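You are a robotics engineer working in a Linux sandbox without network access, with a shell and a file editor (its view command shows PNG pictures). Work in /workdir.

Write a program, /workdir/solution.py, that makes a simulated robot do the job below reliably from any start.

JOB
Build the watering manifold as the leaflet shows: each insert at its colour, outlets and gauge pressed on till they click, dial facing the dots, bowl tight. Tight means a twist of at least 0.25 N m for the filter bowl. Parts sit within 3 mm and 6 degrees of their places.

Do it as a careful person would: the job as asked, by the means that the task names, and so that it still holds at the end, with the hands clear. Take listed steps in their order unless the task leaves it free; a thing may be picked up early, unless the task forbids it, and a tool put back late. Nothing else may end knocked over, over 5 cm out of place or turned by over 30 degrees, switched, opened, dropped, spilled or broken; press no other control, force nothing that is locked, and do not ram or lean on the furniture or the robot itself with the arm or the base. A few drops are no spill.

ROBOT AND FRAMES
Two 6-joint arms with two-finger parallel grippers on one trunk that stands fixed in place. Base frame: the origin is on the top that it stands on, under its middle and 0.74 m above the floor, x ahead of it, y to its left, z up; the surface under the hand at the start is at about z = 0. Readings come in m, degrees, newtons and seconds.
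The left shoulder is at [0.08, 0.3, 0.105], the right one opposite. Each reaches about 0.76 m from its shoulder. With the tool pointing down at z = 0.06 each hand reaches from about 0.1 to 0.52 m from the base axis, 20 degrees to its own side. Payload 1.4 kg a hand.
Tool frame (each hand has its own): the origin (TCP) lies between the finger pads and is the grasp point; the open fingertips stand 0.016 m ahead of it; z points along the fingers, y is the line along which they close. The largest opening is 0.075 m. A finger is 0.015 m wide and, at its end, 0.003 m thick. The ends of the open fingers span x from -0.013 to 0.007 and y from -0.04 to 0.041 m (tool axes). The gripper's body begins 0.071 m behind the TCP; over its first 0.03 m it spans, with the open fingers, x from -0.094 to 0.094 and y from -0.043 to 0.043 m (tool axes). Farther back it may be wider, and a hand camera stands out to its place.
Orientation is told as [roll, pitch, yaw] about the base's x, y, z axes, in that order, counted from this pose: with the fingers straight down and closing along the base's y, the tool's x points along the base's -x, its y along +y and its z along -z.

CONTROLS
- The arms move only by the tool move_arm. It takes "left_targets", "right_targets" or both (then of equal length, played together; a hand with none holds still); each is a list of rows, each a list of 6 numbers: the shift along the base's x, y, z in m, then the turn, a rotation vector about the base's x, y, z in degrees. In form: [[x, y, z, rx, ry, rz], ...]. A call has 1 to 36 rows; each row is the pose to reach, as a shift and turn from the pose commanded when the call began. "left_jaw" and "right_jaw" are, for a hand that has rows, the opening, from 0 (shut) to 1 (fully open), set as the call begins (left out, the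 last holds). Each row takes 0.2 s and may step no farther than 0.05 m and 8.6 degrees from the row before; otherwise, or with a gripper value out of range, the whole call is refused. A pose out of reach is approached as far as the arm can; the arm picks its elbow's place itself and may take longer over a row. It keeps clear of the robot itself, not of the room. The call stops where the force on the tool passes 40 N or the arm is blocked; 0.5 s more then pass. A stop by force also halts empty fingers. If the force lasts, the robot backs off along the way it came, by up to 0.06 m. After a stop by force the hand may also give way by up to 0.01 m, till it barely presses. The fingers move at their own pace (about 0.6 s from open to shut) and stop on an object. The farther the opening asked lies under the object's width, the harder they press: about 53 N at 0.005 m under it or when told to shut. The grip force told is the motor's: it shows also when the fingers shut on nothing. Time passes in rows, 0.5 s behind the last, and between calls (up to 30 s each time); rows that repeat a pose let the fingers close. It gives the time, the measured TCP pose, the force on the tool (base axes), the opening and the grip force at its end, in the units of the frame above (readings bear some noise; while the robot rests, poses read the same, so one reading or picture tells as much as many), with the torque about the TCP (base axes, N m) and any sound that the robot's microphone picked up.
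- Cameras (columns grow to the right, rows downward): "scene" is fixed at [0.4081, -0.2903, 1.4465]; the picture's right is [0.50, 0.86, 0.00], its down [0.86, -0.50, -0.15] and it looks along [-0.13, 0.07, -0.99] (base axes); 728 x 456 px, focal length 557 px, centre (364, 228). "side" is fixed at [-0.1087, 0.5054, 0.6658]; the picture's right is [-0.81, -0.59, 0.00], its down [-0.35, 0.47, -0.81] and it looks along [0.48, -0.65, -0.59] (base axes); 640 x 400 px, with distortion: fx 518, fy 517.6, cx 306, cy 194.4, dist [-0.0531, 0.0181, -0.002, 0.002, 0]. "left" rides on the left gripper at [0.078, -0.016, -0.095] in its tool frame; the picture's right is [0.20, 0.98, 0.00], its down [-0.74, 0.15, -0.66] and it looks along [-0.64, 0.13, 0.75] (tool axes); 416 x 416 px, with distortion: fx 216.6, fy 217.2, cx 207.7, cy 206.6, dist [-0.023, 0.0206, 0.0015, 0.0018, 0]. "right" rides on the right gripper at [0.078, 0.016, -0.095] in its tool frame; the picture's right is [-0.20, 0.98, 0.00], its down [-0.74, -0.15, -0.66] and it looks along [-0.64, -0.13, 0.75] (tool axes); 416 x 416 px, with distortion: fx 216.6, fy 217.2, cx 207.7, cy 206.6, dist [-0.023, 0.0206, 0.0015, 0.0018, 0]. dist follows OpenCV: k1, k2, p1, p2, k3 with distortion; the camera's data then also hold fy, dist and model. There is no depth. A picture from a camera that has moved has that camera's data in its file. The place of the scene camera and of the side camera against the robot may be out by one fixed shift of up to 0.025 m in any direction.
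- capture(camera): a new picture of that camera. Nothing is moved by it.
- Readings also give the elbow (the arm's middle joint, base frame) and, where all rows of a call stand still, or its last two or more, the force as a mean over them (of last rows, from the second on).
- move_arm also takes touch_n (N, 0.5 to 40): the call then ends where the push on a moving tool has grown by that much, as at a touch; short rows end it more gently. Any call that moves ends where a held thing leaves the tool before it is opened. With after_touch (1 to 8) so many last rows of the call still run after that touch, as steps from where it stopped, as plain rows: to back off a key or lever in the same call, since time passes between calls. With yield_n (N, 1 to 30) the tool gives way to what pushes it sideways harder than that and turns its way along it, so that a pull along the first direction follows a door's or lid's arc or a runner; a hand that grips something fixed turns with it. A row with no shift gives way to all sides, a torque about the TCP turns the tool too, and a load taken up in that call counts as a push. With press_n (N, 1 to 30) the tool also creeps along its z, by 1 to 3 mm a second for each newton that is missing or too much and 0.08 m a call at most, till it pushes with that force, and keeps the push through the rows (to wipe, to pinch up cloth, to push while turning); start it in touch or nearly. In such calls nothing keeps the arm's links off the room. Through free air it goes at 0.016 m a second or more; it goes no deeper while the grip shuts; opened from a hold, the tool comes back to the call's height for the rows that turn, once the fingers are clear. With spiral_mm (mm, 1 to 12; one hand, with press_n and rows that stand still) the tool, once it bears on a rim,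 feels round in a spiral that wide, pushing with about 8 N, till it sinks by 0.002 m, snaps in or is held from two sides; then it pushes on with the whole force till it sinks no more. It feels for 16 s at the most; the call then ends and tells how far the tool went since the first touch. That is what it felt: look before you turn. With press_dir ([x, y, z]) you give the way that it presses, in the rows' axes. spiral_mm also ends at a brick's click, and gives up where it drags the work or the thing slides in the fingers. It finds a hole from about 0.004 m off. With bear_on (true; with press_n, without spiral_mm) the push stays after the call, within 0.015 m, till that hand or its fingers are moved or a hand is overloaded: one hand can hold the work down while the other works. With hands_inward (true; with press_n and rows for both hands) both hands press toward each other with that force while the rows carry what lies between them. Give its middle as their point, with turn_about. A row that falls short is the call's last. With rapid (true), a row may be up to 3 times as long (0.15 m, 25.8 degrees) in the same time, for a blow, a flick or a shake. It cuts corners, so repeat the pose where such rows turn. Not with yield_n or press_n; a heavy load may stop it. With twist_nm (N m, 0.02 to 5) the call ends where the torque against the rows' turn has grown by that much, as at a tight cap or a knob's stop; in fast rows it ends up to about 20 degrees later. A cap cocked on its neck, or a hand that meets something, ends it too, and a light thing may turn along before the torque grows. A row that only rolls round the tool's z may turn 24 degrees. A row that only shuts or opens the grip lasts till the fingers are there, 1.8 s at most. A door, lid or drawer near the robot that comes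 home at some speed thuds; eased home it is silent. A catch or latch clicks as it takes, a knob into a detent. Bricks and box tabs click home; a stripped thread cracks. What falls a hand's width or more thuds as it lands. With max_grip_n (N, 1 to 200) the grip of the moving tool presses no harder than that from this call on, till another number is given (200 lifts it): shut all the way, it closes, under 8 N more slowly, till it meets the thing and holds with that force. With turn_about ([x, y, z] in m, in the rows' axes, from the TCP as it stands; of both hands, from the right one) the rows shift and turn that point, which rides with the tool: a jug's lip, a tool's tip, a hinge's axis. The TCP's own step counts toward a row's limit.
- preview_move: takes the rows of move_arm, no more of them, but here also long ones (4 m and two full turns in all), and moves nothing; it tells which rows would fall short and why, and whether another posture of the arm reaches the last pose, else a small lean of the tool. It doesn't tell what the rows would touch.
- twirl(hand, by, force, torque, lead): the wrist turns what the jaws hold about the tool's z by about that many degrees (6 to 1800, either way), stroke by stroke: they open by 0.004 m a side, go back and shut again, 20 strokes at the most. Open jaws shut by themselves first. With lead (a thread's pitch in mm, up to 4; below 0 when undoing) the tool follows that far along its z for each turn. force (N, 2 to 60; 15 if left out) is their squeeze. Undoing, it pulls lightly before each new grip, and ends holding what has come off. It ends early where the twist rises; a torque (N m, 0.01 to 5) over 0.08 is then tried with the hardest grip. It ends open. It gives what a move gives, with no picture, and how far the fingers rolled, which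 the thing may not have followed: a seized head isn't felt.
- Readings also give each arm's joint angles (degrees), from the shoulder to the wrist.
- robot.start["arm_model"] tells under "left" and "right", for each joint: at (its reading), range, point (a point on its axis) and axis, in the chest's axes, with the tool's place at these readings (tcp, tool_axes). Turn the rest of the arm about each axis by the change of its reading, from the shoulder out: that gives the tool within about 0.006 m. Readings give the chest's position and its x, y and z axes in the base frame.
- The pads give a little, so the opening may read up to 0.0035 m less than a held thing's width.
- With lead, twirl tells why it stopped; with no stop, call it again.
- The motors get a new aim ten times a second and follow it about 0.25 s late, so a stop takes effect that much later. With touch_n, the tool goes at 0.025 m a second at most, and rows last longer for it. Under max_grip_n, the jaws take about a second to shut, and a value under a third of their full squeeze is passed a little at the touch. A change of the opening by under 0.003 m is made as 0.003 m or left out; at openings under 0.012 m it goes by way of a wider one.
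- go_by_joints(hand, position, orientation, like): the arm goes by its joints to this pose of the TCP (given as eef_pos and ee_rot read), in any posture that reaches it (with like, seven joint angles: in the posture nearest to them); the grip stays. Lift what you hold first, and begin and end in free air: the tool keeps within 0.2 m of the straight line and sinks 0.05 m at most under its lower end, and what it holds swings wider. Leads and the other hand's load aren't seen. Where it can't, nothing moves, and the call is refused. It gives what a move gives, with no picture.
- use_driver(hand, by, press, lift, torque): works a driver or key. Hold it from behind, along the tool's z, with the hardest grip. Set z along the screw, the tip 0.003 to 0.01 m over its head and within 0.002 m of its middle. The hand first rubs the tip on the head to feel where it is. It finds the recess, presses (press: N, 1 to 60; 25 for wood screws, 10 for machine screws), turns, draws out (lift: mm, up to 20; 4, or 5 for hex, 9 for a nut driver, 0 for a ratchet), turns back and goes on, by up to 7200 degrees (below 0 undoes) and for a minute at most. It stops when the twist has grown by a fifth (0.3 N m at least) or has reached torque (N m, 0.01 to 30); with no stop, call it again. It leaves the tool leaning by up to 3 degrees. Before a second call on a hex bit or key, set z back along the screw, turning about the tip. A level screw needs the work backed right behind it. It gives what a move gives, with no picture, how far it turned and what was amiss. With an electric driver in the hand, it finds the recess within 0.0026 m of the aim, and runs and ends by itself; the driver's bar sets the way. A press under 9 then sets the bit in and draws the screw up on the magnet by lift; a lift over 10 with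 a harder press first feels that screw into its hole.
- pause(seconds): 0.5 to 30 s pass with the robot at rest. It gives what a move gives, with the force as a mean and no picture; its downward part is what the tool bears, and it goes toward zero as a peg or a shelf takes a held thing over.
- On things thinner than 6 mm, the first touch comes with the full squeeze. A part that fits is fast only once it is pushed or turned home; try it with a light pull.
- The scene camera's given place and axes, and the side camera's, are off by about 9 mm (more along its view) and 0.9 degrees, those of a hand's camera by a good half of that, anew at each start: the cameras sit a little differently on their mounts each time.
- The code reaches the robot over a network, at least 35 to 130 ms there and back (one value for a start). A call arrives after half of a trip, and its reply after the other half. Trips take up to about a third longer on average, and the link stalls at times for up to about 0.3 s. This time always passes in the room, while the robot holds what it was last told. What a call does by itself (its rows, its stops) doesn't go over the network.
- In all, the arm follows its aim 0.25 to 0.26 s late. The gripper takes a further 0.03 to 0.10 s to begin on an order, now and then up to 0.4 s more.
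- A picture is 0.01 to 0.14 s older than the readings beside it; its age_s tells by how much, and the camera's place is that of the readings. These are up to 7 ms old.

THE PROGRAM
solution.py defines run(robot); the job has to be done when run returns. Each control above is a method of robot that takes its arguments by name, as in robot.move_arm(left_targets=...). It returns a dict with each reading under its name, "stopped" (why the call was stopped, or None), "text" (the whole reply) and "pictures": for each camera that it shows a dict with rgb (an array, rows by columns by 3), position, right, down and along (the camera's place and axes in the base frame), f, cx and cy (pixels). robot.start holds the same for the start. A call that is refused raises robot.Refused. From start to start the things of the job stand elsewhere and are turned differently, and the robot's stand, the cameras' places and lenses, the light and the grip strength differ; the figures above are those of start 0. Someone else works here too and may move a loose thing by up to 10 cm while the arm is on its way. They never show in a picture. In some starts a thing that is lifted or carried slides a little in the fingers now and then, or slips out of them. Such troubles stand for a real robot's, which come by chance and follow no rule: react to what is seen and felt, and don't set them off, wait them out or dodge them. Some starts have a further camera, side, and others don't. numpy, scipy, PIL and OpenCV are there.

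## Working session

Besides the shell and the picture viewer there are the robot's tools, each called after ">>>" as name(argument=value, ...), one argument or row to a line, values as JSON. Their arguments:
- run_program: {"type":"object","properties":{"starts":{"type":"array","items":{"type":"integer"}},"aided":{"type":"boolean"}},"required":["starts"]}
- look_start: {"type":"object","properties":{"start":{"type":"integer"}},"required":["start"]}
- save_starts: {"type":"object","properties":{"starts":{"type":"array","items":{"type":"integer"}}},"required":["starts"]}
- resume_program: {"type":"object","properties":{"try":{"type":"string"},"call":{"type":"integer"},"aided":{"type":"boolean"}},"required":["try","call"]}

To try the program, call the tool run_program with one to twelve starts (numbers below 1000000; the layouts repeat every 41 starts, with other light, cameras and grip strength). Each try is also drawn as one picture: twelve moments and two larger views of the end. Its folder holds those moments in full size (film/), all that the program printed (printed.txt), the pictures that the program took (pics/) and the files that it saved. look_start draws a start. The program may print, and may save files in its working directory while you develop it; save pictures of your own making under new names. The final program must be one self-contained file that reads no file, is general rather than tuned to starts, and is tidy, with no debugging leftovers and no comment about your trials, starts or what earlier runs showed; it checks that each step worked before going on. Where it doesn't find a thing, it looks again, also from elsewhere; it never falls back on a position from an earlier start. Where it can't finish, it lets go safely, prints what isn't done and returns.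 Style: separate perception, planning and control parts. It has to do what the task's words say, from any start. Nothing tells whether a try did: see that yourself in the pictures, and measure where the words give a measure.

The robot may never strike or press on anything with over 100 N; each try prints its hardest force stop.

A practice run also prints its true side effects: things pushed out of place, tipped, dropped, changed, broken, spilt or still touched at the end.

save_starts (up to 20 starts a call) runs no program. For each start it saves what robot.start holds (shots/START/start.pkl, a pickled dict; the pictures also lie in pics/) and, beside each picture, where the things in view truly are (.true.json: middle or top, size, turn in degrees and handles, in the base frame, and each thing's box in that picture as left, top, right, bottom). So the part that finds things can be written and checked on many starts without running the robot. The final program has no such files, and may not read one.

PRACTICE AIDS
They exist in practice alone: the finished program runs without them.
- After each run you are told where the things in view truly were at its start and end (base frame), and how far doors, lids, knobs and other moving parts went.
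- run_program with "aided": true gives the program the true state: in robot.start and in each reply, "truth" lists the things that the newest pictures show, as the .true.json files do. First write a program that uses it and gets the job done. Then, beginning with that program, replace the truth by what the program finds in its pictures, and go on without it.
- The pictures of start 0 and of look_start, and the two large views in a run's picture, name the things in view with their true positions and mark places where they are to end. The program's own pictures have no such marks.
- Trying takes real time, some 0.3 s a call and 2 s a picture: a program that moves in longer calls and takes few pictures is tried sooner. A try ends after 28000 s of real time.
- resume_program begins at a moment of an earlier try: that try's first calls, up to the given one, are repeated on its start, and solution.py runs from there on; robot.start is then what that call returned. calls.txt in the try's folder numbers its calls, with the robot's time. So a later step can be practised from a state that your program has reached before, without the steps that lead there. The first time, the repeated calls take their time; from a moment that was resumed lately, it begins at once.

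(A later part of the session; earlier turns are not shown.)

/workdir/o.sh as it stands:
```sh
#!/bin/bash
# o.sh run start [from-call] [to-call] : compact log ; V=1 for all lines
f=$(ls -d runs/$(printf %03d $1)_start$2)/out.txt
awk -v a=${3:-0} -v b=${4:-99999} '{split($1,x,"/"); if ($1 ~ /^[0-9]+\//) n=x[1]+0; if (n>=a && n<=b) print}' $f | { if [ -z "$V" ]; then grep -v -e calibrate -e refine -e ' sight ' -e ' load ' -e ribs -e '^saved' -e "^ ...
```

```bash
cd /workdir; cat src/d_planning.py
```

```text
# ======================================================================================
# Planning
# ======================================================================================

# ----- The room that the robot takes. -----

def lattice(low, high, spacing):
    """Points on the faces of a box."""
    lines = [np.linspace(a, b, int(np.ceil((b - a) / spacing)) + 1) for a, b in zip(low, high)]
    points = np.array(list(itertools.product(*lines)))
    return points[(np.isclose(points, low) | np.isclose(points, high)).any(1)]


@functools.lru_cache(maxsize=None)
def hand_points(side, narrowest, widest):
    """Points of the hand in the tool frame, for a range of openings, and a margin for each."""
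    points = []
    for z in (16, 13, 9, 4, -2, -9, -17, -26, -38, -51, -64):
        back = max(-7 - (FINGER_TIP - z) * 88 / 67, -95)
        outer = widest / 2 + np.interp(-z, -FINGER_Z, FINGER_THICK)
        for x in np.linspace(back, 7, int((7 - back) / (4.5 + (FINGER_TIP - z) / 8)) + 2):
            points += [(x, sign * y, z) for sign in (-1, 1) for y in {narrowest / 2, widest / 2, outer}]
    aside = 16 if side == "right" else -16
    camera = [(x, aside + y, z) for x, z in ((86, -86), (101, -108), (90, -125), (62, -102), (35, -115))
              for y in (-18, 0, 18)]
    points = np.vstack([points, lattice((-92, -45, -130), (4, 45, -71), 20), camera])
    return points, 1 + 6 * np.minimum((FINGER_TIP - points[:, 2]) / 90, 1)


def limb_points(links):
    """Centres of balls of LIMB_RADIUS that hold the forearm, the wrist and the motor that juts from it."""
    elbow, crank = links[2][:3, 3], place(links[2], (-60, 0, 60))
    wrist = place(links[3], [(0, 0, 74), (-40, 0, 74), (-80, 0, 62), (-80, 0, 86)])
    return np.vstack([elbow, np.linspace(crank, links[3][:3, 3], 4), wrist, place(links[5], (0, 0, 30))])


LIMB_RADIUS = 42.0


def to_segment(points, start, end):
    line = end - start
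    return length(points - start - np.outer(np.clip((points - start) @ line / (line @ line), 0, 1), line))


def fixed_solids(board):
    """The walls, the arms' feet and the mast between them."""
    solids = [Solid(shift(*point), np.array([radius, radius, 45.0]), True)
              for point, radius in zip(MAST, (55, 40, 40, 40, 40, 40, 40, 90, 90))]
    solids += [Solid(board @ shift(*(WORK_AREA[1] + 130) * side), np.array([*(2000 - 1900 * side), 2000.0]))
               for side in np.eye(2)]
    for x, y, _ in ARM_BASE.values():
        solids += [Solid(shift(x, y, 10), np.array([42.0, 105, 12])),
                   Solid(shift(x, y, 80), np.array([90.0, 90, 80]), True)]
    return solids


def arm_solids(side, joints):
    links = link_poses(side, joints)
    balls = np.vstack([np.linspace(links[1][:3, 3], links[2][:3, 3], 4), limb_points(links)])
    return [Solid(shift(*ball), np.full(3, LIMB_RADIUS + 12), True) for ball in balls] + [
        Solid(links[-1] @ shift(-44, 0, -57), np.array([62.0, 70, 83])),
        Solid(links[-1] @ shift(60, 0, -105), np.array([55.0, 45, 35]))]


def clearances(arm, room, joints, hand):
    """Height of the hand over the bench, and the gaps of hand and arm to the room and to itself."""
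    links = arm.calibration.foot @ link_poses(arm.side, joints + arm.calibration.error(joints))
    local, margins = hand
    points, limbs = place(links[-1], local), limb_points(links)
    own = min(to_segment(points, links[1][:3, 3], links[2][:3, 3]).min(), to_segment(points, *limbs[[1, 4]]).min())
    gaps = np.r_[room.gaps(points, margins), room.gaps(limbs, LIMB_RADIUS), own - LIMB_RADIUS]
    return min((points[:, 2] - margins).min(), limbs[:, 2].min() - LIMB_RADIUS), gaps


def least_gap(arm, room, tool, hand):
    """The room that the arm has with its tool at this pose; far below zero if it doesn't reach there."""
    joints = arm.joints_for(tool)
    return clearances(arm, room, joints, hand)[1].min() if joint_margin(joints) > -1 else -np.inf


def backed(tool, way):
    """The pose so many mm up from this one, in the plane of the pads, so that the fingers pass by a part."""
    return shift(*way * unit(UP - tool[2, 1] * tool[:3, 1])) @ tool


# ----- Routes through free air. -----

def raised(arm, joints, hand, height):
    """Joints that hold the hand's lowest point at the height, straight up if the arm can."""
    tool = arm.calibration.tool(joints)
    if place(tool, hand[0])[:, 2].min() >= height:
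        return joints
    outward = unit((tool[:3, 3] - ARM_BASE[arm.side]) * (1, 1, 0))
    ways = itertools.product(range(0, 61, 5), range(-75, 151, 25))
    for tilt, back in sorted(ways, key=lambda way: way[0] + abs(way[1]) / 2):
        pose = nudged(tool, np.r_[-back * outward, tilt * np.cross(outward, UP)])
        option = arm.joints_for(shift(z=height - place(pose, hand[0])[:, 2].min()) @ pose)
        if joint_margin(option) > 1:
            return option
    return joints


def is_free(arm, room, path, hand, wanted):
    """Whether the path keeps the wanted gap, or near its ends the gap that it has there."""
    steps = [path[0]]
    for start, end in zip(path, path[1:]):
        count = int(np.abs((end - start) * (1, 1, 1, 0.6, 0.5, 0.3)).max() / 2.5) + 1
        steps += list(np.linspace(start, end, count + 1)[1:])
    run = np.r_[0, np.cumsum(np.abs(np.diff(steps, axis=0)).max(1))]

    def least(joints):
        height, gaps = clearances(arm, room, joints, hand)
        return min(height, gaps.min())

    needed = np.minimum(wanted, np.minimum(least(steps[0]) + run / 2, least(steps[-1]) + (run[-1] - run) / 2) - 3)
    order = np.random.default_rng(0).permutation(len(steps))
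    return all(least(steps[k]) >= needed[k] for k in order)


def plan_route(arm, room, goal, hand, cruise=95.0):
    """Joint waypoints from where the arm is to the goal: up, across and down. None if there is none."""
    start, random = arm.joints, np.random.default_rng(0)
    for wanted in (18, 8):
        for height in cruise + np.array([0, 35, 70, 120, 180]):
            first, last = raised(arm, start, hand, height), raised(arm, goal, hand, height)
            path = [start, first, raised(arm, (first + last) / 2, hand, height), last, goal]
            if is_free(arm, room, path, hand, wanted):
                return path[1:]
        for scatter in np.linspace(5, 40, 120):
            first, last = (raised(arm, end, hand, random.uniform(0, cruise + 60)) for end in (start, goal))
            middle = np.clip((first + last) / 2 + random.normal(size=6) * scatter, JOINT_LOW + 3, JOINT_HIGH - 3)
            path = [start, first, raised(arm, middle, hand, cruise), last, goal]
            if is_free(arm, room, path, hand, wanted):
                return path[1:]
    return None


# ----- Places to look from and to wait at. -----

def stretch(joints):
    """A cost for an elbow that is nearly straight, where the arm sways and is hard to steer."""
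    return np.maximum(48 - joints[..., 2], 0) / 8


def aimed(arm, point, tools, distances):
    """Joints that put the point into the open part of the picture, and the lines of sight."""
    mount = arm.calibration.mount
    sights = tools[:, :3, :3] @ mount[:3, :3] @ unit(np.array([0.03, -0.36, 1]))
    tools[:, :3, 3] = point - sights * distances[:, None] - tools[:, :3, :3] @ mount[:3, 3]
    return arm.joints_for(tools), sights


def viewpoints(arm, room, point, hand, distances=(170, 210, 260, 330), slant=0.0, avoid=None, axis=None):
    """Joint angles that show the point at about the slant from above, the handiest first.

    They keep away from the eye that is to be avoided, and look along the axis if one is given.
    """
    radial = heading(point - ARM_BASE[arm.side])
    options = np.array(list(itertools.product(distances, range(-105, 106, 15), range(-65, 36, 10), (-25, 0, 25))))
    tools = np.array([hand_pose(point, radial + yaw, pitch) @ turn(0, roll) for _, yaw, pitch, roll in options])
    joints, sights = aimed(arm, point, tools, options[:, 0])
    cost = (options[:, 0] / 50 + np.abs(np.arccos(-sights[:, 2]) / RAD - slant) / 12
            + length((joints - arm.joints) / 120) + np.abs(options[:, 3]) / 50 + stretch(joints))
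    if avoid is not None:
        cost += 6 * np.exp(-length(sights - unit(point - avoid)) ** 2 / 0.25)
    if axis is not None:
        cost += 25 * np.maximum(0.6 - np.abs(sights @ axis), 0)
    reachable = np.flatnonzero(joint_margin(joints) > 3)
    for k in reachable[np.argsort(cost[reachable])]:
        height, gaps = clearances(arm, room, joints[k], hand)
        ray = point - np.outer(np.arange(55, options[k, 0], 8), sights[k])
        if height > 45 and gaps.min() > 20 and room.gaps(ray).min() > 6:
            yield joints[k]


def calibration_views(arm, room, board, hand, seed, count=9):
    """Postures that show the board and differ much from one another, in the order of a short tour."""
    random = np.random.default_rng(seed)
    points = place(board, random.uniform((-240, -10, 30), (80, -10, 30), (4000, 3)))
    tools = np.array([hand_pose(point, heading(point - ARM_BASE[arm.side]) + random.uniform(-100, 100),
                                random.uniform(-55, 35)) @ turn(0, random.uniform(-30, 30)) for point in points])
    distances = np.linspace(170, 420, len(points))
    joints, sights = aimed(arm, points, tools, distances)
    options = []
    for k in np.flatnonzero((joint_margin(joints) > 5) & (stretch(joints) < 1) & (sights[:, 2] < -0.55)):
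        if distances[k] > 300 and len(options) > 150:
            break
        height, gaps = clearances(arm, room, joints[k], hand)
        if height > 85 and gaps.min() > 20:
            options.append(joints[k])
    if not options:
        return []
    options, weights = np.array(options), np.array([1.5, 1, 1, 1, 1.5, 0.6])
    plainest = np.argmin(np.abs(options[:, 4:]).sum(1) + np.abs(options[:, 1:4].sum(1) - 165))
    chosen = [options[plainest]]
    while len(chosen) < count:
        chosen.append(options[np.min([length((options - other) * weights) for other in chosen], axis=0).argmax()])
    tour = [chosen.pop(0)]
    while chosen:
        tour.append(chosen.pop(np.argmin(length(np.array(chosen) - tour[-1]))))
    return tour


def bench_grid(world, spacing, nearest, farthest):
    """Points of the work area at such a distance from an arm's foot."""
    grid = np.dstack(np.meshgrid(np.arange(70.0, 720, spacing), np.arange(-760.0, 500, spacing), 0)).reshape(-1, 3)
    reach = np.min([length((grid - base)[:, :2]) for base in ARM_BASE.values()], axis=0)
    local = place(inverse(world.board), grid)[:, :2]
    inside = ((local > WORK_AREA[0] + 80) & (local < WORK_AREA[1] - 80)).all(1)
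    return grid[inside & (reach > nearest) & (reach < farthest)]


def search_points(world, start):
    """Where to look for a lost part, from the start outward."""
    large = Room([solid for thing in world.things if thing.kind in ("board", "leaflet", "case") for solid in thing.solids])
    points = [point for point in bench_grid(world, 150, 60, 640) + 15 * UP if large.gaps(point[None]).min() > -20]
    return sorted([start, *points], key=lambda point: length(point - start))


def folded(swing):
    return np.array([swing, -35.0, 105, 80, 0, 0])


# ----- Where the parts go. -----

@dataclass(eq=False)
class Seat:
    """A part's place on the board, told by the height of its foot."""
    kind: str
    name: str
    x: float
    clear: float            # just over its place
    entered: float          # as deep as it goes without force, or as the hand takes it
    home: float
    tilt: float = 90.0      # the most that the hand may be tilted on it
    lead_in: float = 1.5    # how far under the clear height a peg has to be in line
    fast: bool = False      # whether the part in it has been pushed or turned home

    @property
    def caught(self):
        """The height under which a part has found its way in."""
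        return min((self.clear + self.entered) / 2, self.entered + 14)

    def pose(self, board, height=None):
        return board @ shift(self.x, 0, self.home if height is None else height)

    def holds(self, board, pose):
        """Whether a part at this pose stands in the seat, though perhaps not all the way down, or turned."""
        miss = gap(self.pose(board), pose)
        return length(miss[:2]) < 3.5 and miss[2] < self.clear - self.home - 1.5 and lean(pose) < 14

    def has_cocked(self, board, part):
        """Whether the part is a ring that is part of the way down the neck."""
        aside = length((part.middle - self.pose(board)[:3, 3])[:2])
        return part.kind == "ring" and aside < 6 and part.middle[2] < NECK_TOP + 1

    def is_filled(self, board, pose):
        miss = gap(self.pose(board), pose)
        return length(miss[:2]) < 3 and -3 < miss[2] < 2.1 and lean(pose) < 5 and (self.kind != "gauge" or abs(miss[5]) < 4)


def leaflet_steps():
    """The seats that each step of the leaflet fills."""
    ports = list(zip(COLOURS, PORT_X))
    return [[Seat(colour, f"{colour} insert", x, PORT_TOP, 52, 43) for colour, x in ports],
            [Seat("outlet", f"outlet at the {colour} dot", x, 71, 43, 42) for colour, x in ports],
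            [Seat("ring", "seal ring", HEAD_X, NECK_TOP, 58, 42)],
            [Seat("screen", "filter screen", HEAD_X, NECK_TOP, 43, 42, lead_in=-0.8)],
            [Seat("bowl", "filter bowl", HEAD_X, 115, 57, BOWL_HOME, tilt=26)],
            [Seat("gauge", "gauge", GAUGE_X, GAUGE_PORT_TOP, 47, 44)]]


def over_seat(seat, board, hold, mount, spin, height):
    """The tool's pose for a part at this height over its seat.

    A peg comes to its hole along the camera's line of sight, since a picture tells well what
    is in line, but not so well how far off it is.
    """
    tool = seat.pose(board, height) @ turn(2, spin) @ inverse(hold)
    if seat.kind in PEGS:
        sight = tool[:3, :3] @ (hold - mount)[:3, 3]
        slope = sight[:2] / max(-sight[2], length(sight[:2]))
        tool[:2, 3] -= slope * np.clip(height - seat.clear, -seat.lead_in, 4)
    return tool


def stroke_ends(arm, room, hand, tool_at, now):
    """The spins between which the hand can turn freely, to either side of the present one."""
    ends = []
    for step in (6, -6):
        spin = now
        while abs(spin - now) < 260:
            joints = arm.joints_for(tool_at(spin + step))
            if joint_margin(joints) < 3 or clearances(arm, room, joints, hand)[1].min() < 3:
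                break
            spin += step
        ends.append(spin)
    return ends


@dataclass(eq=False)
class Station:
    """A way for a part to rest. Any of the poses will do; the hand comes and goes from rise mm above."""
    poses: np.ndarray
    rise: float = 25.0
    cost: float = 0.0
    seat: Seat = None       # if the part is to be entered there


def spins(kind, pose):
    """The poses that look the same as this one."""
    return np.array([pose @ turn(2, angle) for angle in ([0] if kind == "gauge" else range(0, 360, 15))])


def free_spots(world, room, count=7):
    """Points of the bench with bare room around them, spread over where the arms reach well."""
    grid = bench_grid(world, 20, 170, 450)
    free = np.array([room.gaps(point[None] + 10 * UP, enough=110).min() for point in grid])
    keep = (free > 62) & world.seen_bare(grid)
    grid, merit, spots = grid[keep], free[keep] - 0.05 * length(grid[keep] - world.board[:3, 3]), []
    while len(grid) and len(spots) < count:
        spots.append(grid[merit.argmax()])
        far = length(grid - spots[-1]) > 105
        grid, merit = grid[far], merit[far]
    return spots


def resting_stations(kind, spots, lying_too):
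    """Where a part can be put down in order to take it again in another way."""
    stations = []
    for x, y, _ in spots:
        if kind != "gauge":
            stations.append(Station(spins(kind, flat(x, y, 0)), cost=1.5))
        if lying_too and kind not in ("ring", "screen"):
            stations += [Station(spins(kind, lying(kind, x, y, yaw, 0, flip)), cost=2.0)
                         for yaw in range(0, 360, 30) for flip in range(1 + (kind == "gauge"))]
    return stations


def seat_stations(seat, board):
    """The seat as the end of a part's way and, for the gauge, as a stand in which it faces some other way."""
    depth = seat.entered if seat.kind == "ring" else seat.home
    stands = [Station(spins(seat.kind, seat.pose(board, depth) @ turn(2, yaw)), seat.clear - depth + 8, 2.0 * (yaw > 0), seat)
              for yaw in range(0, 360 if seat.kind == "gauge" else 1, 20)]
    return stands[0], stands[1:]


# ----- Grasps, and chains of them that bring a part to its place. -----

@dataclass(eq=False)
class Grasp:
    """hold is the part's pose in the tool frame."""
    hold: np.ndarray
    width: float
    opening: float
    cost: float = 0.0

    @property
    def tilt(self):
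        """Of the hand against the part's axis; positive if that raises the camera."""
        return np.arctan2(self.hold[0, 2], -self.hold[2, 2]) / RAD


TIP, PAD, HALFWAY, DEEP, DEEPEST = (1, 12.5), (-1, 10), (-1, 4), (-5, 0), (-9, -14)
ACROSS = (-70, -90, -110, 70, 90, 110)
TILTS = (0, -12, -24, -34, -42, -50, -58, 12, 24, 34, 40, 46, 54, *ACROSS, -122, -132, -141, 124)


def by_the_ends(tall, pad):
    return [(tall, shift(z=tall / 2) @ turn(0, way), pad, (0, 5, 10), 2) for way in (90, -90)]


# For each part: the width that is gripped, where on the part that is, which spot of the pads goes there,
# the hand's tilts, and a cost. The ring is soft, so it is taken by its wall. The costly grips get parts out
# of corners and from afar.
GRIPS = {
    **dict.fromkeys(COLOURS, [(17, shift(z=z), pad, TILTS, cost)
                              for z, pad, cost in ((20, PAD, 0), (21, TIP, 0.1), (24, TIP, 0.2))] + by_the_ends(28, PAD)),
    "outlet": [(30, shift(z=z), pad, TILTS, cost)
               for z, pad, cost in ((26, PAD, 0), (30, PAD, 0.1), (22, DEEP, 0.2), (28, TIP, 0.3))]
              + [(30, shift(z=12), TIP, (-90, -110, -132, -141), 1)] + by_the_ends(54, HALFWAY),
    "ring": [(8.5, shift(0, y, 3), (0, FINGER_TIP), [0], 0) for y in (-23.7, 23.7)],
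    "screen": [(24, shift(z=z), PAD, TILTS, cost) for z, cost in ((56, 0), (42, 0.1))],
    "bowl": [(49, shift(z=z), pad, TILTS, cost) for z, pad, cost in ((52, PAD, 0), (50, DEEP, 0.1), (45, DEEPEST, 0.2))]
            + [(49, shift(z=z), TIP, TILTS[13:], 1) for z in (28, 56)],
    "gauge": [(20, flat(0, 0, spin, 45), PAD, TILTS, 0) for spin in (0, 180)]
             + [(44, flat(0, 0, spin, 45), pad, TILTS, cost) for spin in (90, -90) for pad, cost in ((PAD, 0.3), (TIP, 0.4))]
             + [(44, shift(z=45) @ turn(1, skew) @ turn(2, spin), TIP, ACROSS, 1)
                for skew in (-50, -25, 25, 50) for spin in (90, -90)]
             + [(14, flat(0, 0, spin, 16), TIP, (90, 110), 1.5) for spin in (90, -90)],
}


@functools.lru_cache(maxsize=None)
def grasps_for(kind):
    grasps = []
    for width, spot, (x, z), tilts, cost in GRIPS[kind]:
        for tilt, (slack, extra) in itertools.product(tilts, ((13, 0), (7, 0.8))):
            tool = spot @ DOWN @ turn(1, tilt) @ shift(-x, 0, -z)
            grasps.append(Grasp(inverse(tool), width, width + slack, cost + extra))
    return grasps


def between_fingers(hold, meant):
    """Where closing fingers put a part that lay a little off the hold that was meant."""
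    middle = place(inverse(meant), (0, 0, 10))
    return nudged(meant, gap(meant, hold, middle) * (1, 0, 1, 0, 1, 0), (0, 0, 10))


@dataclass
class Transfer:
    """One pick and one put, each as the pose of the tool, and the cost of the chain that it begins."""
    arm: object
    grasp: Grasp
    pick: np.ndarray
    put: np.ndarray
    station: Station
    is_last: bool
    cost: float

    def spin(self, board):
        """How the part is turned against the board where it is put."""
        return heading((inverse(board) @ self.put @ self.grasp.hold)[:, 0])


def posture_costs(arm, station, grasps):
    """For each grasp and pose of a station: the tool's pose, the joints and how awkward they are."""
    tools = station.poses[None] @ np.array([inverse(grasp.hold) for grasp in grasps])[:, None]
    joints = arm.joints_for(tools)
    margin = np.minimum(joint_margin(joints), joint_margin(arm.joints_for(shift(z=station.rise) @ tools)))
    cost = 1.5 * np.exp(-margin / 4) + np.abs(joints[..., 5]) / 400 + 3 * np.abs(tools[..., 2, 1]) + stretch(joints)
    if station.seat is not None:
        tilts = np.array([[grasp.tilt] for grasp in grasps])
        cost = cost + np.abs(tilts) / 60 + np.maximum(-tilts - 20, 0) / 25
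        cost = np.where(np.abs(tilts) > station.seat.tilt, np.inf, cost)
    possible = (margin > 1.5) & (tools[..., 2, 2] < -0.4) & (np.abs(tools[..., 2, 1]) < 0.5)
    return tools, joints, np.where(possible, cost, np.inf)


def blindness(arm, room, station, tool):
    """A cost for something that stands between the hand's camera and the station's seat, or its part."""
    eye = (tool @ arm.calibration.mount)[:3, 3] + station.rise * UP
    if station.seat is None:
        return 2.5 * (room.gaps(np.linspace(place(tool, (0, 0, 4)), eye, 15)).min() < 0)
    return 1.0 * (room.gaps(np.linspace(np.r_[station.poses[0][:2, 3], station.seat.clear + 3], eye, 15)).min() < 0)


def plan_transfer(kind, stations, arms, rooms, give=0.0, held=None, regrasp=False):
    """The first transfer of the best chain from the first station to the last, or None.

    The chain is chosen by the cost of its postures; its clearances are then checked, and it
    is chosen anew until all its links have been checked. The hand may overlap things by give.
    If the part is held already, held is the arm and the grasp that the chain begins with; it
    may then fall the last few mm onto the bench. With regrasp, that grasp goes to no seat.
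    """
    grasps = grasps_for(kind) + ([held[1]] if held else [])
    holds = list(itertools.product(range(len(arms)), range(len(grasps))))
    postures = [[posture_costs(arm, station, grasps) for arm in arms] for station in stations]
    costs = np.array([np.concatenate([cost.min(1) for _, _, cost in row]) for row in postures])
    hold_costs = np.array([2 + arms[a].reluctance + grasps[g].cost for a, g in holds])
    rest_costs = np.array([station.cost for station in stations])
    checked = {}
    if held:
        first = holds.index((arms.index(held[0]), len(grasps) - 1))
        costs[0] = np.inf
        costs[0, first], checked[0, first] = 0, None
        costs[[regrasp and station.seat is not None for station in stations], first] = np.inf

    def check(node, hold):
        a, g = holds[hold]
        tools, joints, cost = (table[g] for table in postures[node][a])
        hand = hand_points(arms[a].side, grasps[g].width, grasps[g].opening)
        lowest = -0.3 - give / 3 if g < len(grasps_for(kind)) else -8
        costs[node, hold], checked[node, hold] = np.inf, None
        for k in np.argsort(cost):
            if cost[k] >= costs[node, hold] - 0.1:
                break
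            height, gaps = clearances(arms[a], rooms[a], joints[k], hand)
            if height > lowest and gaps.min() > -give:
                total = cost[k] + np.exp(-gaps / 4).sum() + max(-height, 0) / 4
                total += blindness(arms[a], rooms[a], stations[node], tools[k])
                if total < costs[node, hold]:
                    costs[node, hold], checked[node, hold] = total, tools[k]

    while True:
        to_go = np.r_[np.full(len(stations) - 1, np.inf), 0]
        for _ in range(4):
            putting = costs + (to_go + rest_costs)[:, None]
            putting[0] = np.inf
            picking = costs + hold_costs + putting.min(0)
            to_go[:-1] = picking.min(1)[:-1]
        if np.isinf(to_go[0]):
            return None
        node, links = 0, []
        while node != len(stations) - 1 and len(links) < 10:
            hold = picking[node].argmin()
            links += [(node, hold), (putting[:, hold].argmin(), hold)]
            node = links[-1][0]
        unchecked = [link for link in links if link not in checked]
        if not unchecked:
            a, g = holds[links[0][1]]
            transfer = Transfer(arms[a], grasps[g], checked[links[0]], checked[links[1]], stations[links[1][0]],
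                                len(links) == 2, to_go[0])
            transfer.chain = [(arms[holds[h][0]].side[0], round(grasps[holds[h][1]].tilt), round(lean(stations[n].poses[0]))) for n, h in links[1::2]]  #DBG
            return transfer
        for link in set(unchecked):
            check(*link)


def room_for(arm, arms, world, without=None):
    """What an arm has to keep clear of, with the other arm where it waits."""
    others = [solid for other in arms if other is not arm for solid in arm_solids(other.side, other.waiting)]
    return Room(fixed_solids(world.board) + others + world.solids(without))


def plan_part(part, seat, arms, world, held=None, regrasp=False):
    """The next transfer on a part's way to its seat: straight there if that is handy, else by way of the bench."""
    rooms = [room_for(arm, arms, world, part) for arm in arms]
    first = Station(spins(part.kind, part.pose))
    last, stands = seat_stations(seat, world.board)
    best = plan_transfer(part.kind, [first, last], arms, rooms, 0, held, regrasp)
    if best is not None and best.cost < 8:
        return best
    spots = free_spots(world, rooms[0])
    for lying_too, give, enough in ((False, 0, 12), (True, 0, np.inf), (True, 2, np.inf), (True, 4, np.inf)):
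        stations = [first, *resting_stations(part.kind, spots, lying_too), *stands, last]
        best = plan_transfer(part.kind, stations, arms, rooms, give, held, regrasp)
        if best is not None and best.cost < enough:
            break
    return best


def plan_put_down(part, arms, world, held):
    """A transfer that lays the held part on a free spot of the bench, or None."""
    rooms = [room_for(arm, arms, world, part) for arm in arms]
    spots = free_spots(world, rooms[0])
    lowered = shift(*-part.middle[:2], -part.points[:, 2].min()) @ part.pose
    as_held = [Station(np.array([flat(x, y, yaw) @ lowered for yaw in range(0, 360, 30)])) for x, y, _ in spots]
    for station in resting_stations(part.kind, spots, True) + as_held:
        transfer = plan_transfer(part.kind, [Station(spins(part.kind, part.pose)), station], arms, rooms, 2, held)
        if transfer is not None:
            return transfer
    return None


def roomier(room, hand, tool, least):
    """A level shift of at least so many mm, and little more, that gives the hand more room."""
    points = place(tool, hand[0])
    steps = np.vstack([circle(least + extra, count=16) for extra in (0, 1, 2)])
    return shift(*min(steps, key=lambda step: np.exp(-room.gaps(points + step, hand[1]) / 2).sum() + 0.1 * length(step)))


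def first_free(arm, room, hand, options, least=3.0):
    """The first of the options, each a run of tool poses, that the arm can go through. None if there is none."""
    def is_clear(joints):
        height, gaps = clearances(arm, room, joints, hand)
        return height > 0 and gaps.min() > least

    for tools in options:
        path = arm.joints_for(np.array(tools))
        if joint_margin(path).min() > 2 and stretch(path).max() < 3 and all(map(is_clear, path)):
            return tools
    return None


def plan_turn(arm, room, hand, pivot, angle):
    """Tool poses that turn the hand by the angle about the vertical through the pivot, either way round."""
    tool, ways = arm.tool, (angle, angle - 360 * np.sign(angle))
    steps = (np.linspace(0, way, int(abs(way) / 6) + 2)[1:] for way in ways)
    return first_free(arm, room, hand, ([nudged(tool, np.r_[0, 0, 0, step * UP], pivot) for step in way] for way in steps), 0)


def plan_rake(arm, room, part):
    """Tool poses that lay the shut fingers, turned on their side, over a far part and draw it in."""
    outward = unit((part.middle - ARM_BASE[arm.side]) * (1, 1, 0))
    tip = np.r_[part.middle[:2], max(part.points[:, 2].max() - 10, 8)]
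    options = []
    for beyond, pitch, roll in itertools.product((40, 32, 24, 16, 10), (-56, -62, -68), (90, -90)):
        tool = hand_pose(tip + beyond * outward, heading(outward), pitch) @ turn(2, roll) @ shift(z=-FINGER_TIP)
        options.append([shift(z=30) @ tool, tool, shift(*-(2 * beyond + 15) * outward) @ tool])
    return first_free(arm, room, hand_points(arm.side, 0, 0), options)


def plan_tamp(arm, room, seat, board, ring):
    """Tool poses that bring the fingertips down beside the neck, one of them onto the ring's high side."""
    hand, centre = hand_points(arm.side, TAMP_OPENING, TAMP_OPENING), seat.pose(board)[:3, 3]
    yaws = [heading(ring.pose[:, 2]) + side + skew for skew in (0, 20, -20, 40, -40, 60, -60) for side in (90, -90)]
    return first_free(arm, room, hand, ([hand_pose(centre + (FINGER_TIP + z) * UP, yaw, pitch) for z in (35, 26, 8)]
                                        for yaw in yaws for pitch in (0, -20)))


TAMP_OPENING = 46
```

```bash
cd /workdir; ./o.sh 33 125 795 840 | cut -c1-260; echo ======; ./o.sh 33 114 840 1030 | cut -c1-260
```

```text
796/1061s turn 184 0.63 47.5 34.6 [-0.3 -1.1 0.5]
801/1065s verify filter bowl [-0.4 -0.1 -0.2 0 0.6 4.2] 144 0.837 ((screen [342 -155 77.] 0 46) (ring [342 -154 45.] 0 148) (bowl [342 -155 87.] 0 -72))
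801/1065s agreement (2.6300166 1.0174348)
801/1065s ===== gauge
804/1076s dial -0.968 0.0024495712
804/1076s dial -0.967 0.0024534634
gauge: the hand can't get at it
804/1076s SETBACK the hand can't get at it 
809/1096s dial -0.871 0.0026538188
809/1096s dial -0.455 0.06373181
809/1096s dial -0.872 0.0026531415
gauge: the hand can't get at it
809/1096s SETBACK the hand can't get at it 
813/1115s dial -0.966 0.002451186
813/1115s dial -0.965 0.0024890767
gauge: the hand can't get at it
813/1115s SETBACK the hand can't get at it 
817/1134s dial -0.876 0.0041542402
817/1134s dial -0.877 0.0041497387
gauge: the hand can't get at it
817/1134s SETBACK the hand can't get at it 
818/1143s ===== gauge
821/1154s dial -0.969 0.0023908438
821/1154s dial -0.967 0.0024280963
gauge: the hand can't get at it
821/1154s SETBACK the hand can't get at it 
825/1173s dial -0.877 0.0029559738
825/1173s dial -0.419 0.09873688
825/1173s dial -0.878 0.0029547657
gauge: the hand can't get at it
825/1173s SETBACK the hand can't get at it 
829/1194s dial -0.965 0.0024501146
829/1194s dial -0.965 0.0024483486
gauge: the hand can't get at it
829/1194s SETBACK the hand can't get at it 
834/1216s dial -0.878 0.0028196864
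834/1216s dial -0.418 0.058228817
834/1216s dial -0.879 0.002824218
gauge: the hand can't get at it
834/1216s SETBACK the hand can't get at it 
Not done: gauge
END 837 1228.4 229.20056813
======
842/1150s reached [0 0.] [0.1 0 1.6 0 -0.1 -0.] [1 1.6 1.2]
843/1152s gripped 42.6
847/1155s deliver 16.4 ((r -109 90) (r -58 0) (r -24 0))
858/1172s set down [-0.5 0.1 -1.6 0 0 0.1] [-0.3 0.8 1.2]
860/1174s fetch [230 -580 9.8] 90 12.3 ((r -58 0) (r -24 0)) [39.2 0 36.3] 57
864/1182s pregrasp [-0.9 1.5 -0.4 0.4 -0.2 3.5] 92 0.63
864/1182s agreement (2.6972578 0.92270297)
867/1185s reached [0 0.] [-0.5 0.7 0.4 0.1 0 -0.1] [0.1 0.2 0.5]
868/1186s gripped 42.6
871/1189s deliver 12.1 ((r -63 0) (r -24 0))
 # 872 move_arm {'stopped': 'stopped in row 4 (right hand): the held thing left the tool; the commanded pose is now the measured one'}
gauge: the right arm was stopped in row 4 (right hand): the held thing left the tool; the commanded pose is now the measured one
872/1192s SETBACK the right arm was stopped in row 4 (right hand): the held thing left the tool; the commanded pose is now the measured one 
882/1214s dial -0.992 0.0015489773
886/1221s dial -0.941 0.002559228
886/1221s dial -0.941 0.0025555163
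886/1221s dial -0.941 0.0025555163
886/1221s fetch [213 -611.9 9.5] 90 16.8 ((r -90 90) (r -58 0) (r -24 0)) [44 0 10.] 57
890/1229s pregrasp [-1.9 -1.1 -2.2 -0.7 0.6 -0.8] 111 0.626
890/1229s agreement (2.245718 0.9202762)
893/1232s reached [0 0.] [0.2 -0.1 1.4 0 0 0.2] [0.3 0.8 1.5]
894/1234s gripped 42.6
897/1236s deliver 16.4 ((r -89 90) (r -58 0) (r -24 0))
907/1249s set down [0.3 0.2 -3.7 0 0 -0.] [0 -0.6 -0.6]
909/1251s fetch [190 -480 9.8] 90 12.3 ((r -58 0) (r -24 0)) [39.2 0 36.3] 57
914/1259s pregrasp [1.1 1.8 -3.2 0.3 -0.9 0.2] 119 0.826
914/1259s agreement (2.4407256 0.917501)
917/1262s reached [0 0.] [0 -0.6 0.3 0.2 0.2 -0.1] [0.1 -0.5 2.3]
918/1264s gripped 42.9
921/1266s deliver 12.3 ((r -64 0) (r -24 0))
 # 922 move_arm {'stopped': 'stopped in row 7 (right hand): the held thing left the tool; the commanded pose is now the measured one', 'heard': 'thud'}
gauge: the right arm was stopped in row 7 (right hand): the held thing left the tool; the commanded pose is now the measured one
922/1269s SETBACK the right arm was stopped in row 7 (right hand): the held thing left the tool; the commanded pose is now the measured one 
932/1289s dial -0.789 0.0035812722
935/1293s dial -0.612 0.0038395252
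956/1324s dial -0.826 0.002418888
gauge: it isn't seen anywhere
1026/1459s SETBACK it isn't seen anywhere 
```

```bash
cd /workdir; ls runs/033_start114/*.jpg | tail -60 | xargs -n1 basename | tr '\n' ' '; echo; ls runs/033_start125/*.jpg | tail -20 | xargs -n1 basename | tr '\n' ' '; V=1 ./o.sh 33 114 828 875 | cut -c1-240; cat m3.py
```

```text
p268_search_gauge.jpg p269_search_gauge.jpg p270_search_gauge.jpg p271_search_gauge.jpg p272_search_gauge.jpg p273_search_gauge.jpg p274_search_gauge.jpg p275_search_gauge.jpg p276_search_gauge.jpg p277_search_gauge.jpg p278_search_gauge.jpg p279_search_gauge.jpg p280_survey.jpg p281_survey.jpg p282_search_gauge.jpg p283_search_gauge.jpg p284_search_gauge.jpg p285_search_gauge.jpg p286_search_gauge.jpg p287_search_gauge.jpg p288_search_gauge.jpg p289_search_gauge.jpg p290_search_gauge.jpg p291_search_gauge.jpg p292_search_gauge.jpg p293_search_gauge.jpg p294_search_gauge.jpg p295_search_gauge.jpg p296_search_gauge.jpg p297_search_gauge.jpg p298_search_gauge.jpg p299_search_gauge.jpg p300_search_gauge.jpg p301_search_gauge.jpg p302_search_gauge.jpg p303_search_gauge.jpg p304_survey.jpg p305_survey.jpg p306_search_gauge.jpg p307_search_gauge.jpg p308_search_gauge.jpg p309_search_gauge.jpg p310_search_gauge.jpg p311_search_gauge.jpg p312_search_gauge.jpg p313_search_gauge.jpg p314_search_gauge.jpg p315_search_gauge.jpg p316_search_gauge.jpg p317_search_gauge.jpg p318_search_gauge.jpg p319_search_gauge.jpg p320_search_gauge.jpg p321_search_gauge.jpg p322_search_gauge.jpg p323_search_gauge.jpg p324_search_gauge.jpg p325_search_gauge.jpg p326_search_gauge.jpg p327_search_gauge.jpg 
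p105_verify.jpg p106_inspect_bowl.jpg p107_pregrasp.jpg p108_load.jpg p109_load.jpg p110_pregrasp.jpg p111_load.jpg p112_load.jpg p113_load.jpg p114_load.jpg p115_load.jpg p116_verify.jpg p117_inspect_gauge.jpg p118_inspect_gauge.jpg p119_inspect_gauge.jpg p120_inspect_gauge.jpg p121_inspect_gauge.jpg p122_inspect_gauge.jpg p123_inspect_gauge.jpg p124_inspect_gauge.jpg 830/1127s sight (65 0.833 [-0.4 0.3 -0.2 0.3 -0.1 -0.1])
830/1127s verify filter bowl [-0.2 0.1 -0.7 0.5 0 -4.] 146 0.854 ((screen [342 -55 77.] 0 39) (ring [343 -54 45.] 0 -138) (bowl [342 -55 87.] 0 -44))
830/1127s agreement (2.5940006 1.01571)
saved filter_bowl 830
830/1127s ===== gauge
834/1136s refine holder [444.9 -126.6 11.] lean 0 0 False 73 0.961
834/1136s refine holder [444.3 -125.4 10.8] lean 0 0 False 75 0.987
834/1136s dial -0.888 0.0013249621
834/1136s refine gauge [507.7 -48.2 9.8] lean 90 90 False 80.7 0.63
834/1136s dial -0.886 0.0013479256
834/1136s refine gauge [509 -49 9.7] lean 90 90 False 75.3 0.594
834/1136s fetch [509.1 -49.5 9.7] 90 17.6 ((r -110 90) (r -58 0) (r -24 0)) [28.2 34.5 2.6] 57
839/1147s pregrasp [0.8 2.5 -2.1 -0.2 -1.5 0.6] 112 0.637
839/1147s agreement (2.8683584 0.9328596)
842/1150s reached [0 0.] [0.1 0 1.6 0 -0.1 -0.] [1 1.6 1.2]
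843/1152s gripped 42.6
847/1155s load [-1.7 -0.6 -0.2 -0.2 -1.3 0.7] 150 0.777 42.6
847/1155s deliver 16.4 ((r -109 90) (r -58 0) (r -24 0))
851/1166s load [-1.4 -0.6 0 -0.6 -3 0.1] 144 0.742 42.2
858/1172s set down [-0.5 0.1 -1.6 0 0 0.1] [-0.3 0.8 1.2]
860/1174s fetch [230 -580 9.8] 90 12.3 ((r -58 0) (r -24 0)) [39.2 0 36.3] 57
864/1182s pregrasp [-0.9 1.5 -0.4 0.4 -0.2 3.5] 92 0.63
864/1182s agreement (2.6972578 0.92270297)
867/1185s reached [0 0.] [-0.5 0.7 0.4 0.1 0 -0.1] [0.1 0.2 0.5]
868/1186s gripped 42.6
871/1189s load [-0.2 -0.2 3 -1.3 5.1 1.5] 128 0.702 42.6
871/1189s deliver 12.1 ((r -63 0) (r -24 0))
 # 872 move_arm {'stopped': 'stopped in row 4 (right hand): the held thing left the tool; the commanded pose is now the measured one'}
gauge: the right arm was stopped in row 4 (right hand): the held thing left the tool; the commanded pose is now the measured one
872/1192s SETBACK the right arm was stopped in row 4 (right hand): the held thing left the tool; the commanded pose is now the measured one 
# m3.py run:start/k[f] ... : mixed shots
import sys
from d2 import *
ims=[];names=[];n=len(sys.argv)-1;cols=min(n,4);px=390 if n>2 else 640
for a in sys.argv[1:]:
    r,k=a.split('/');v,th=loadshot(r,k.rstrip('f'));im=drawn(v,th,px/v.size[1]) if k[-1]=='f' else zoom(v,th,px)
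    ims.append(im[:,(im.shape[1]-px)//2:][:,:px] if n>2 else im);names.append(a+' '+v.name[5:])
mont(ims,'v/a.png',cols,1,names)
```

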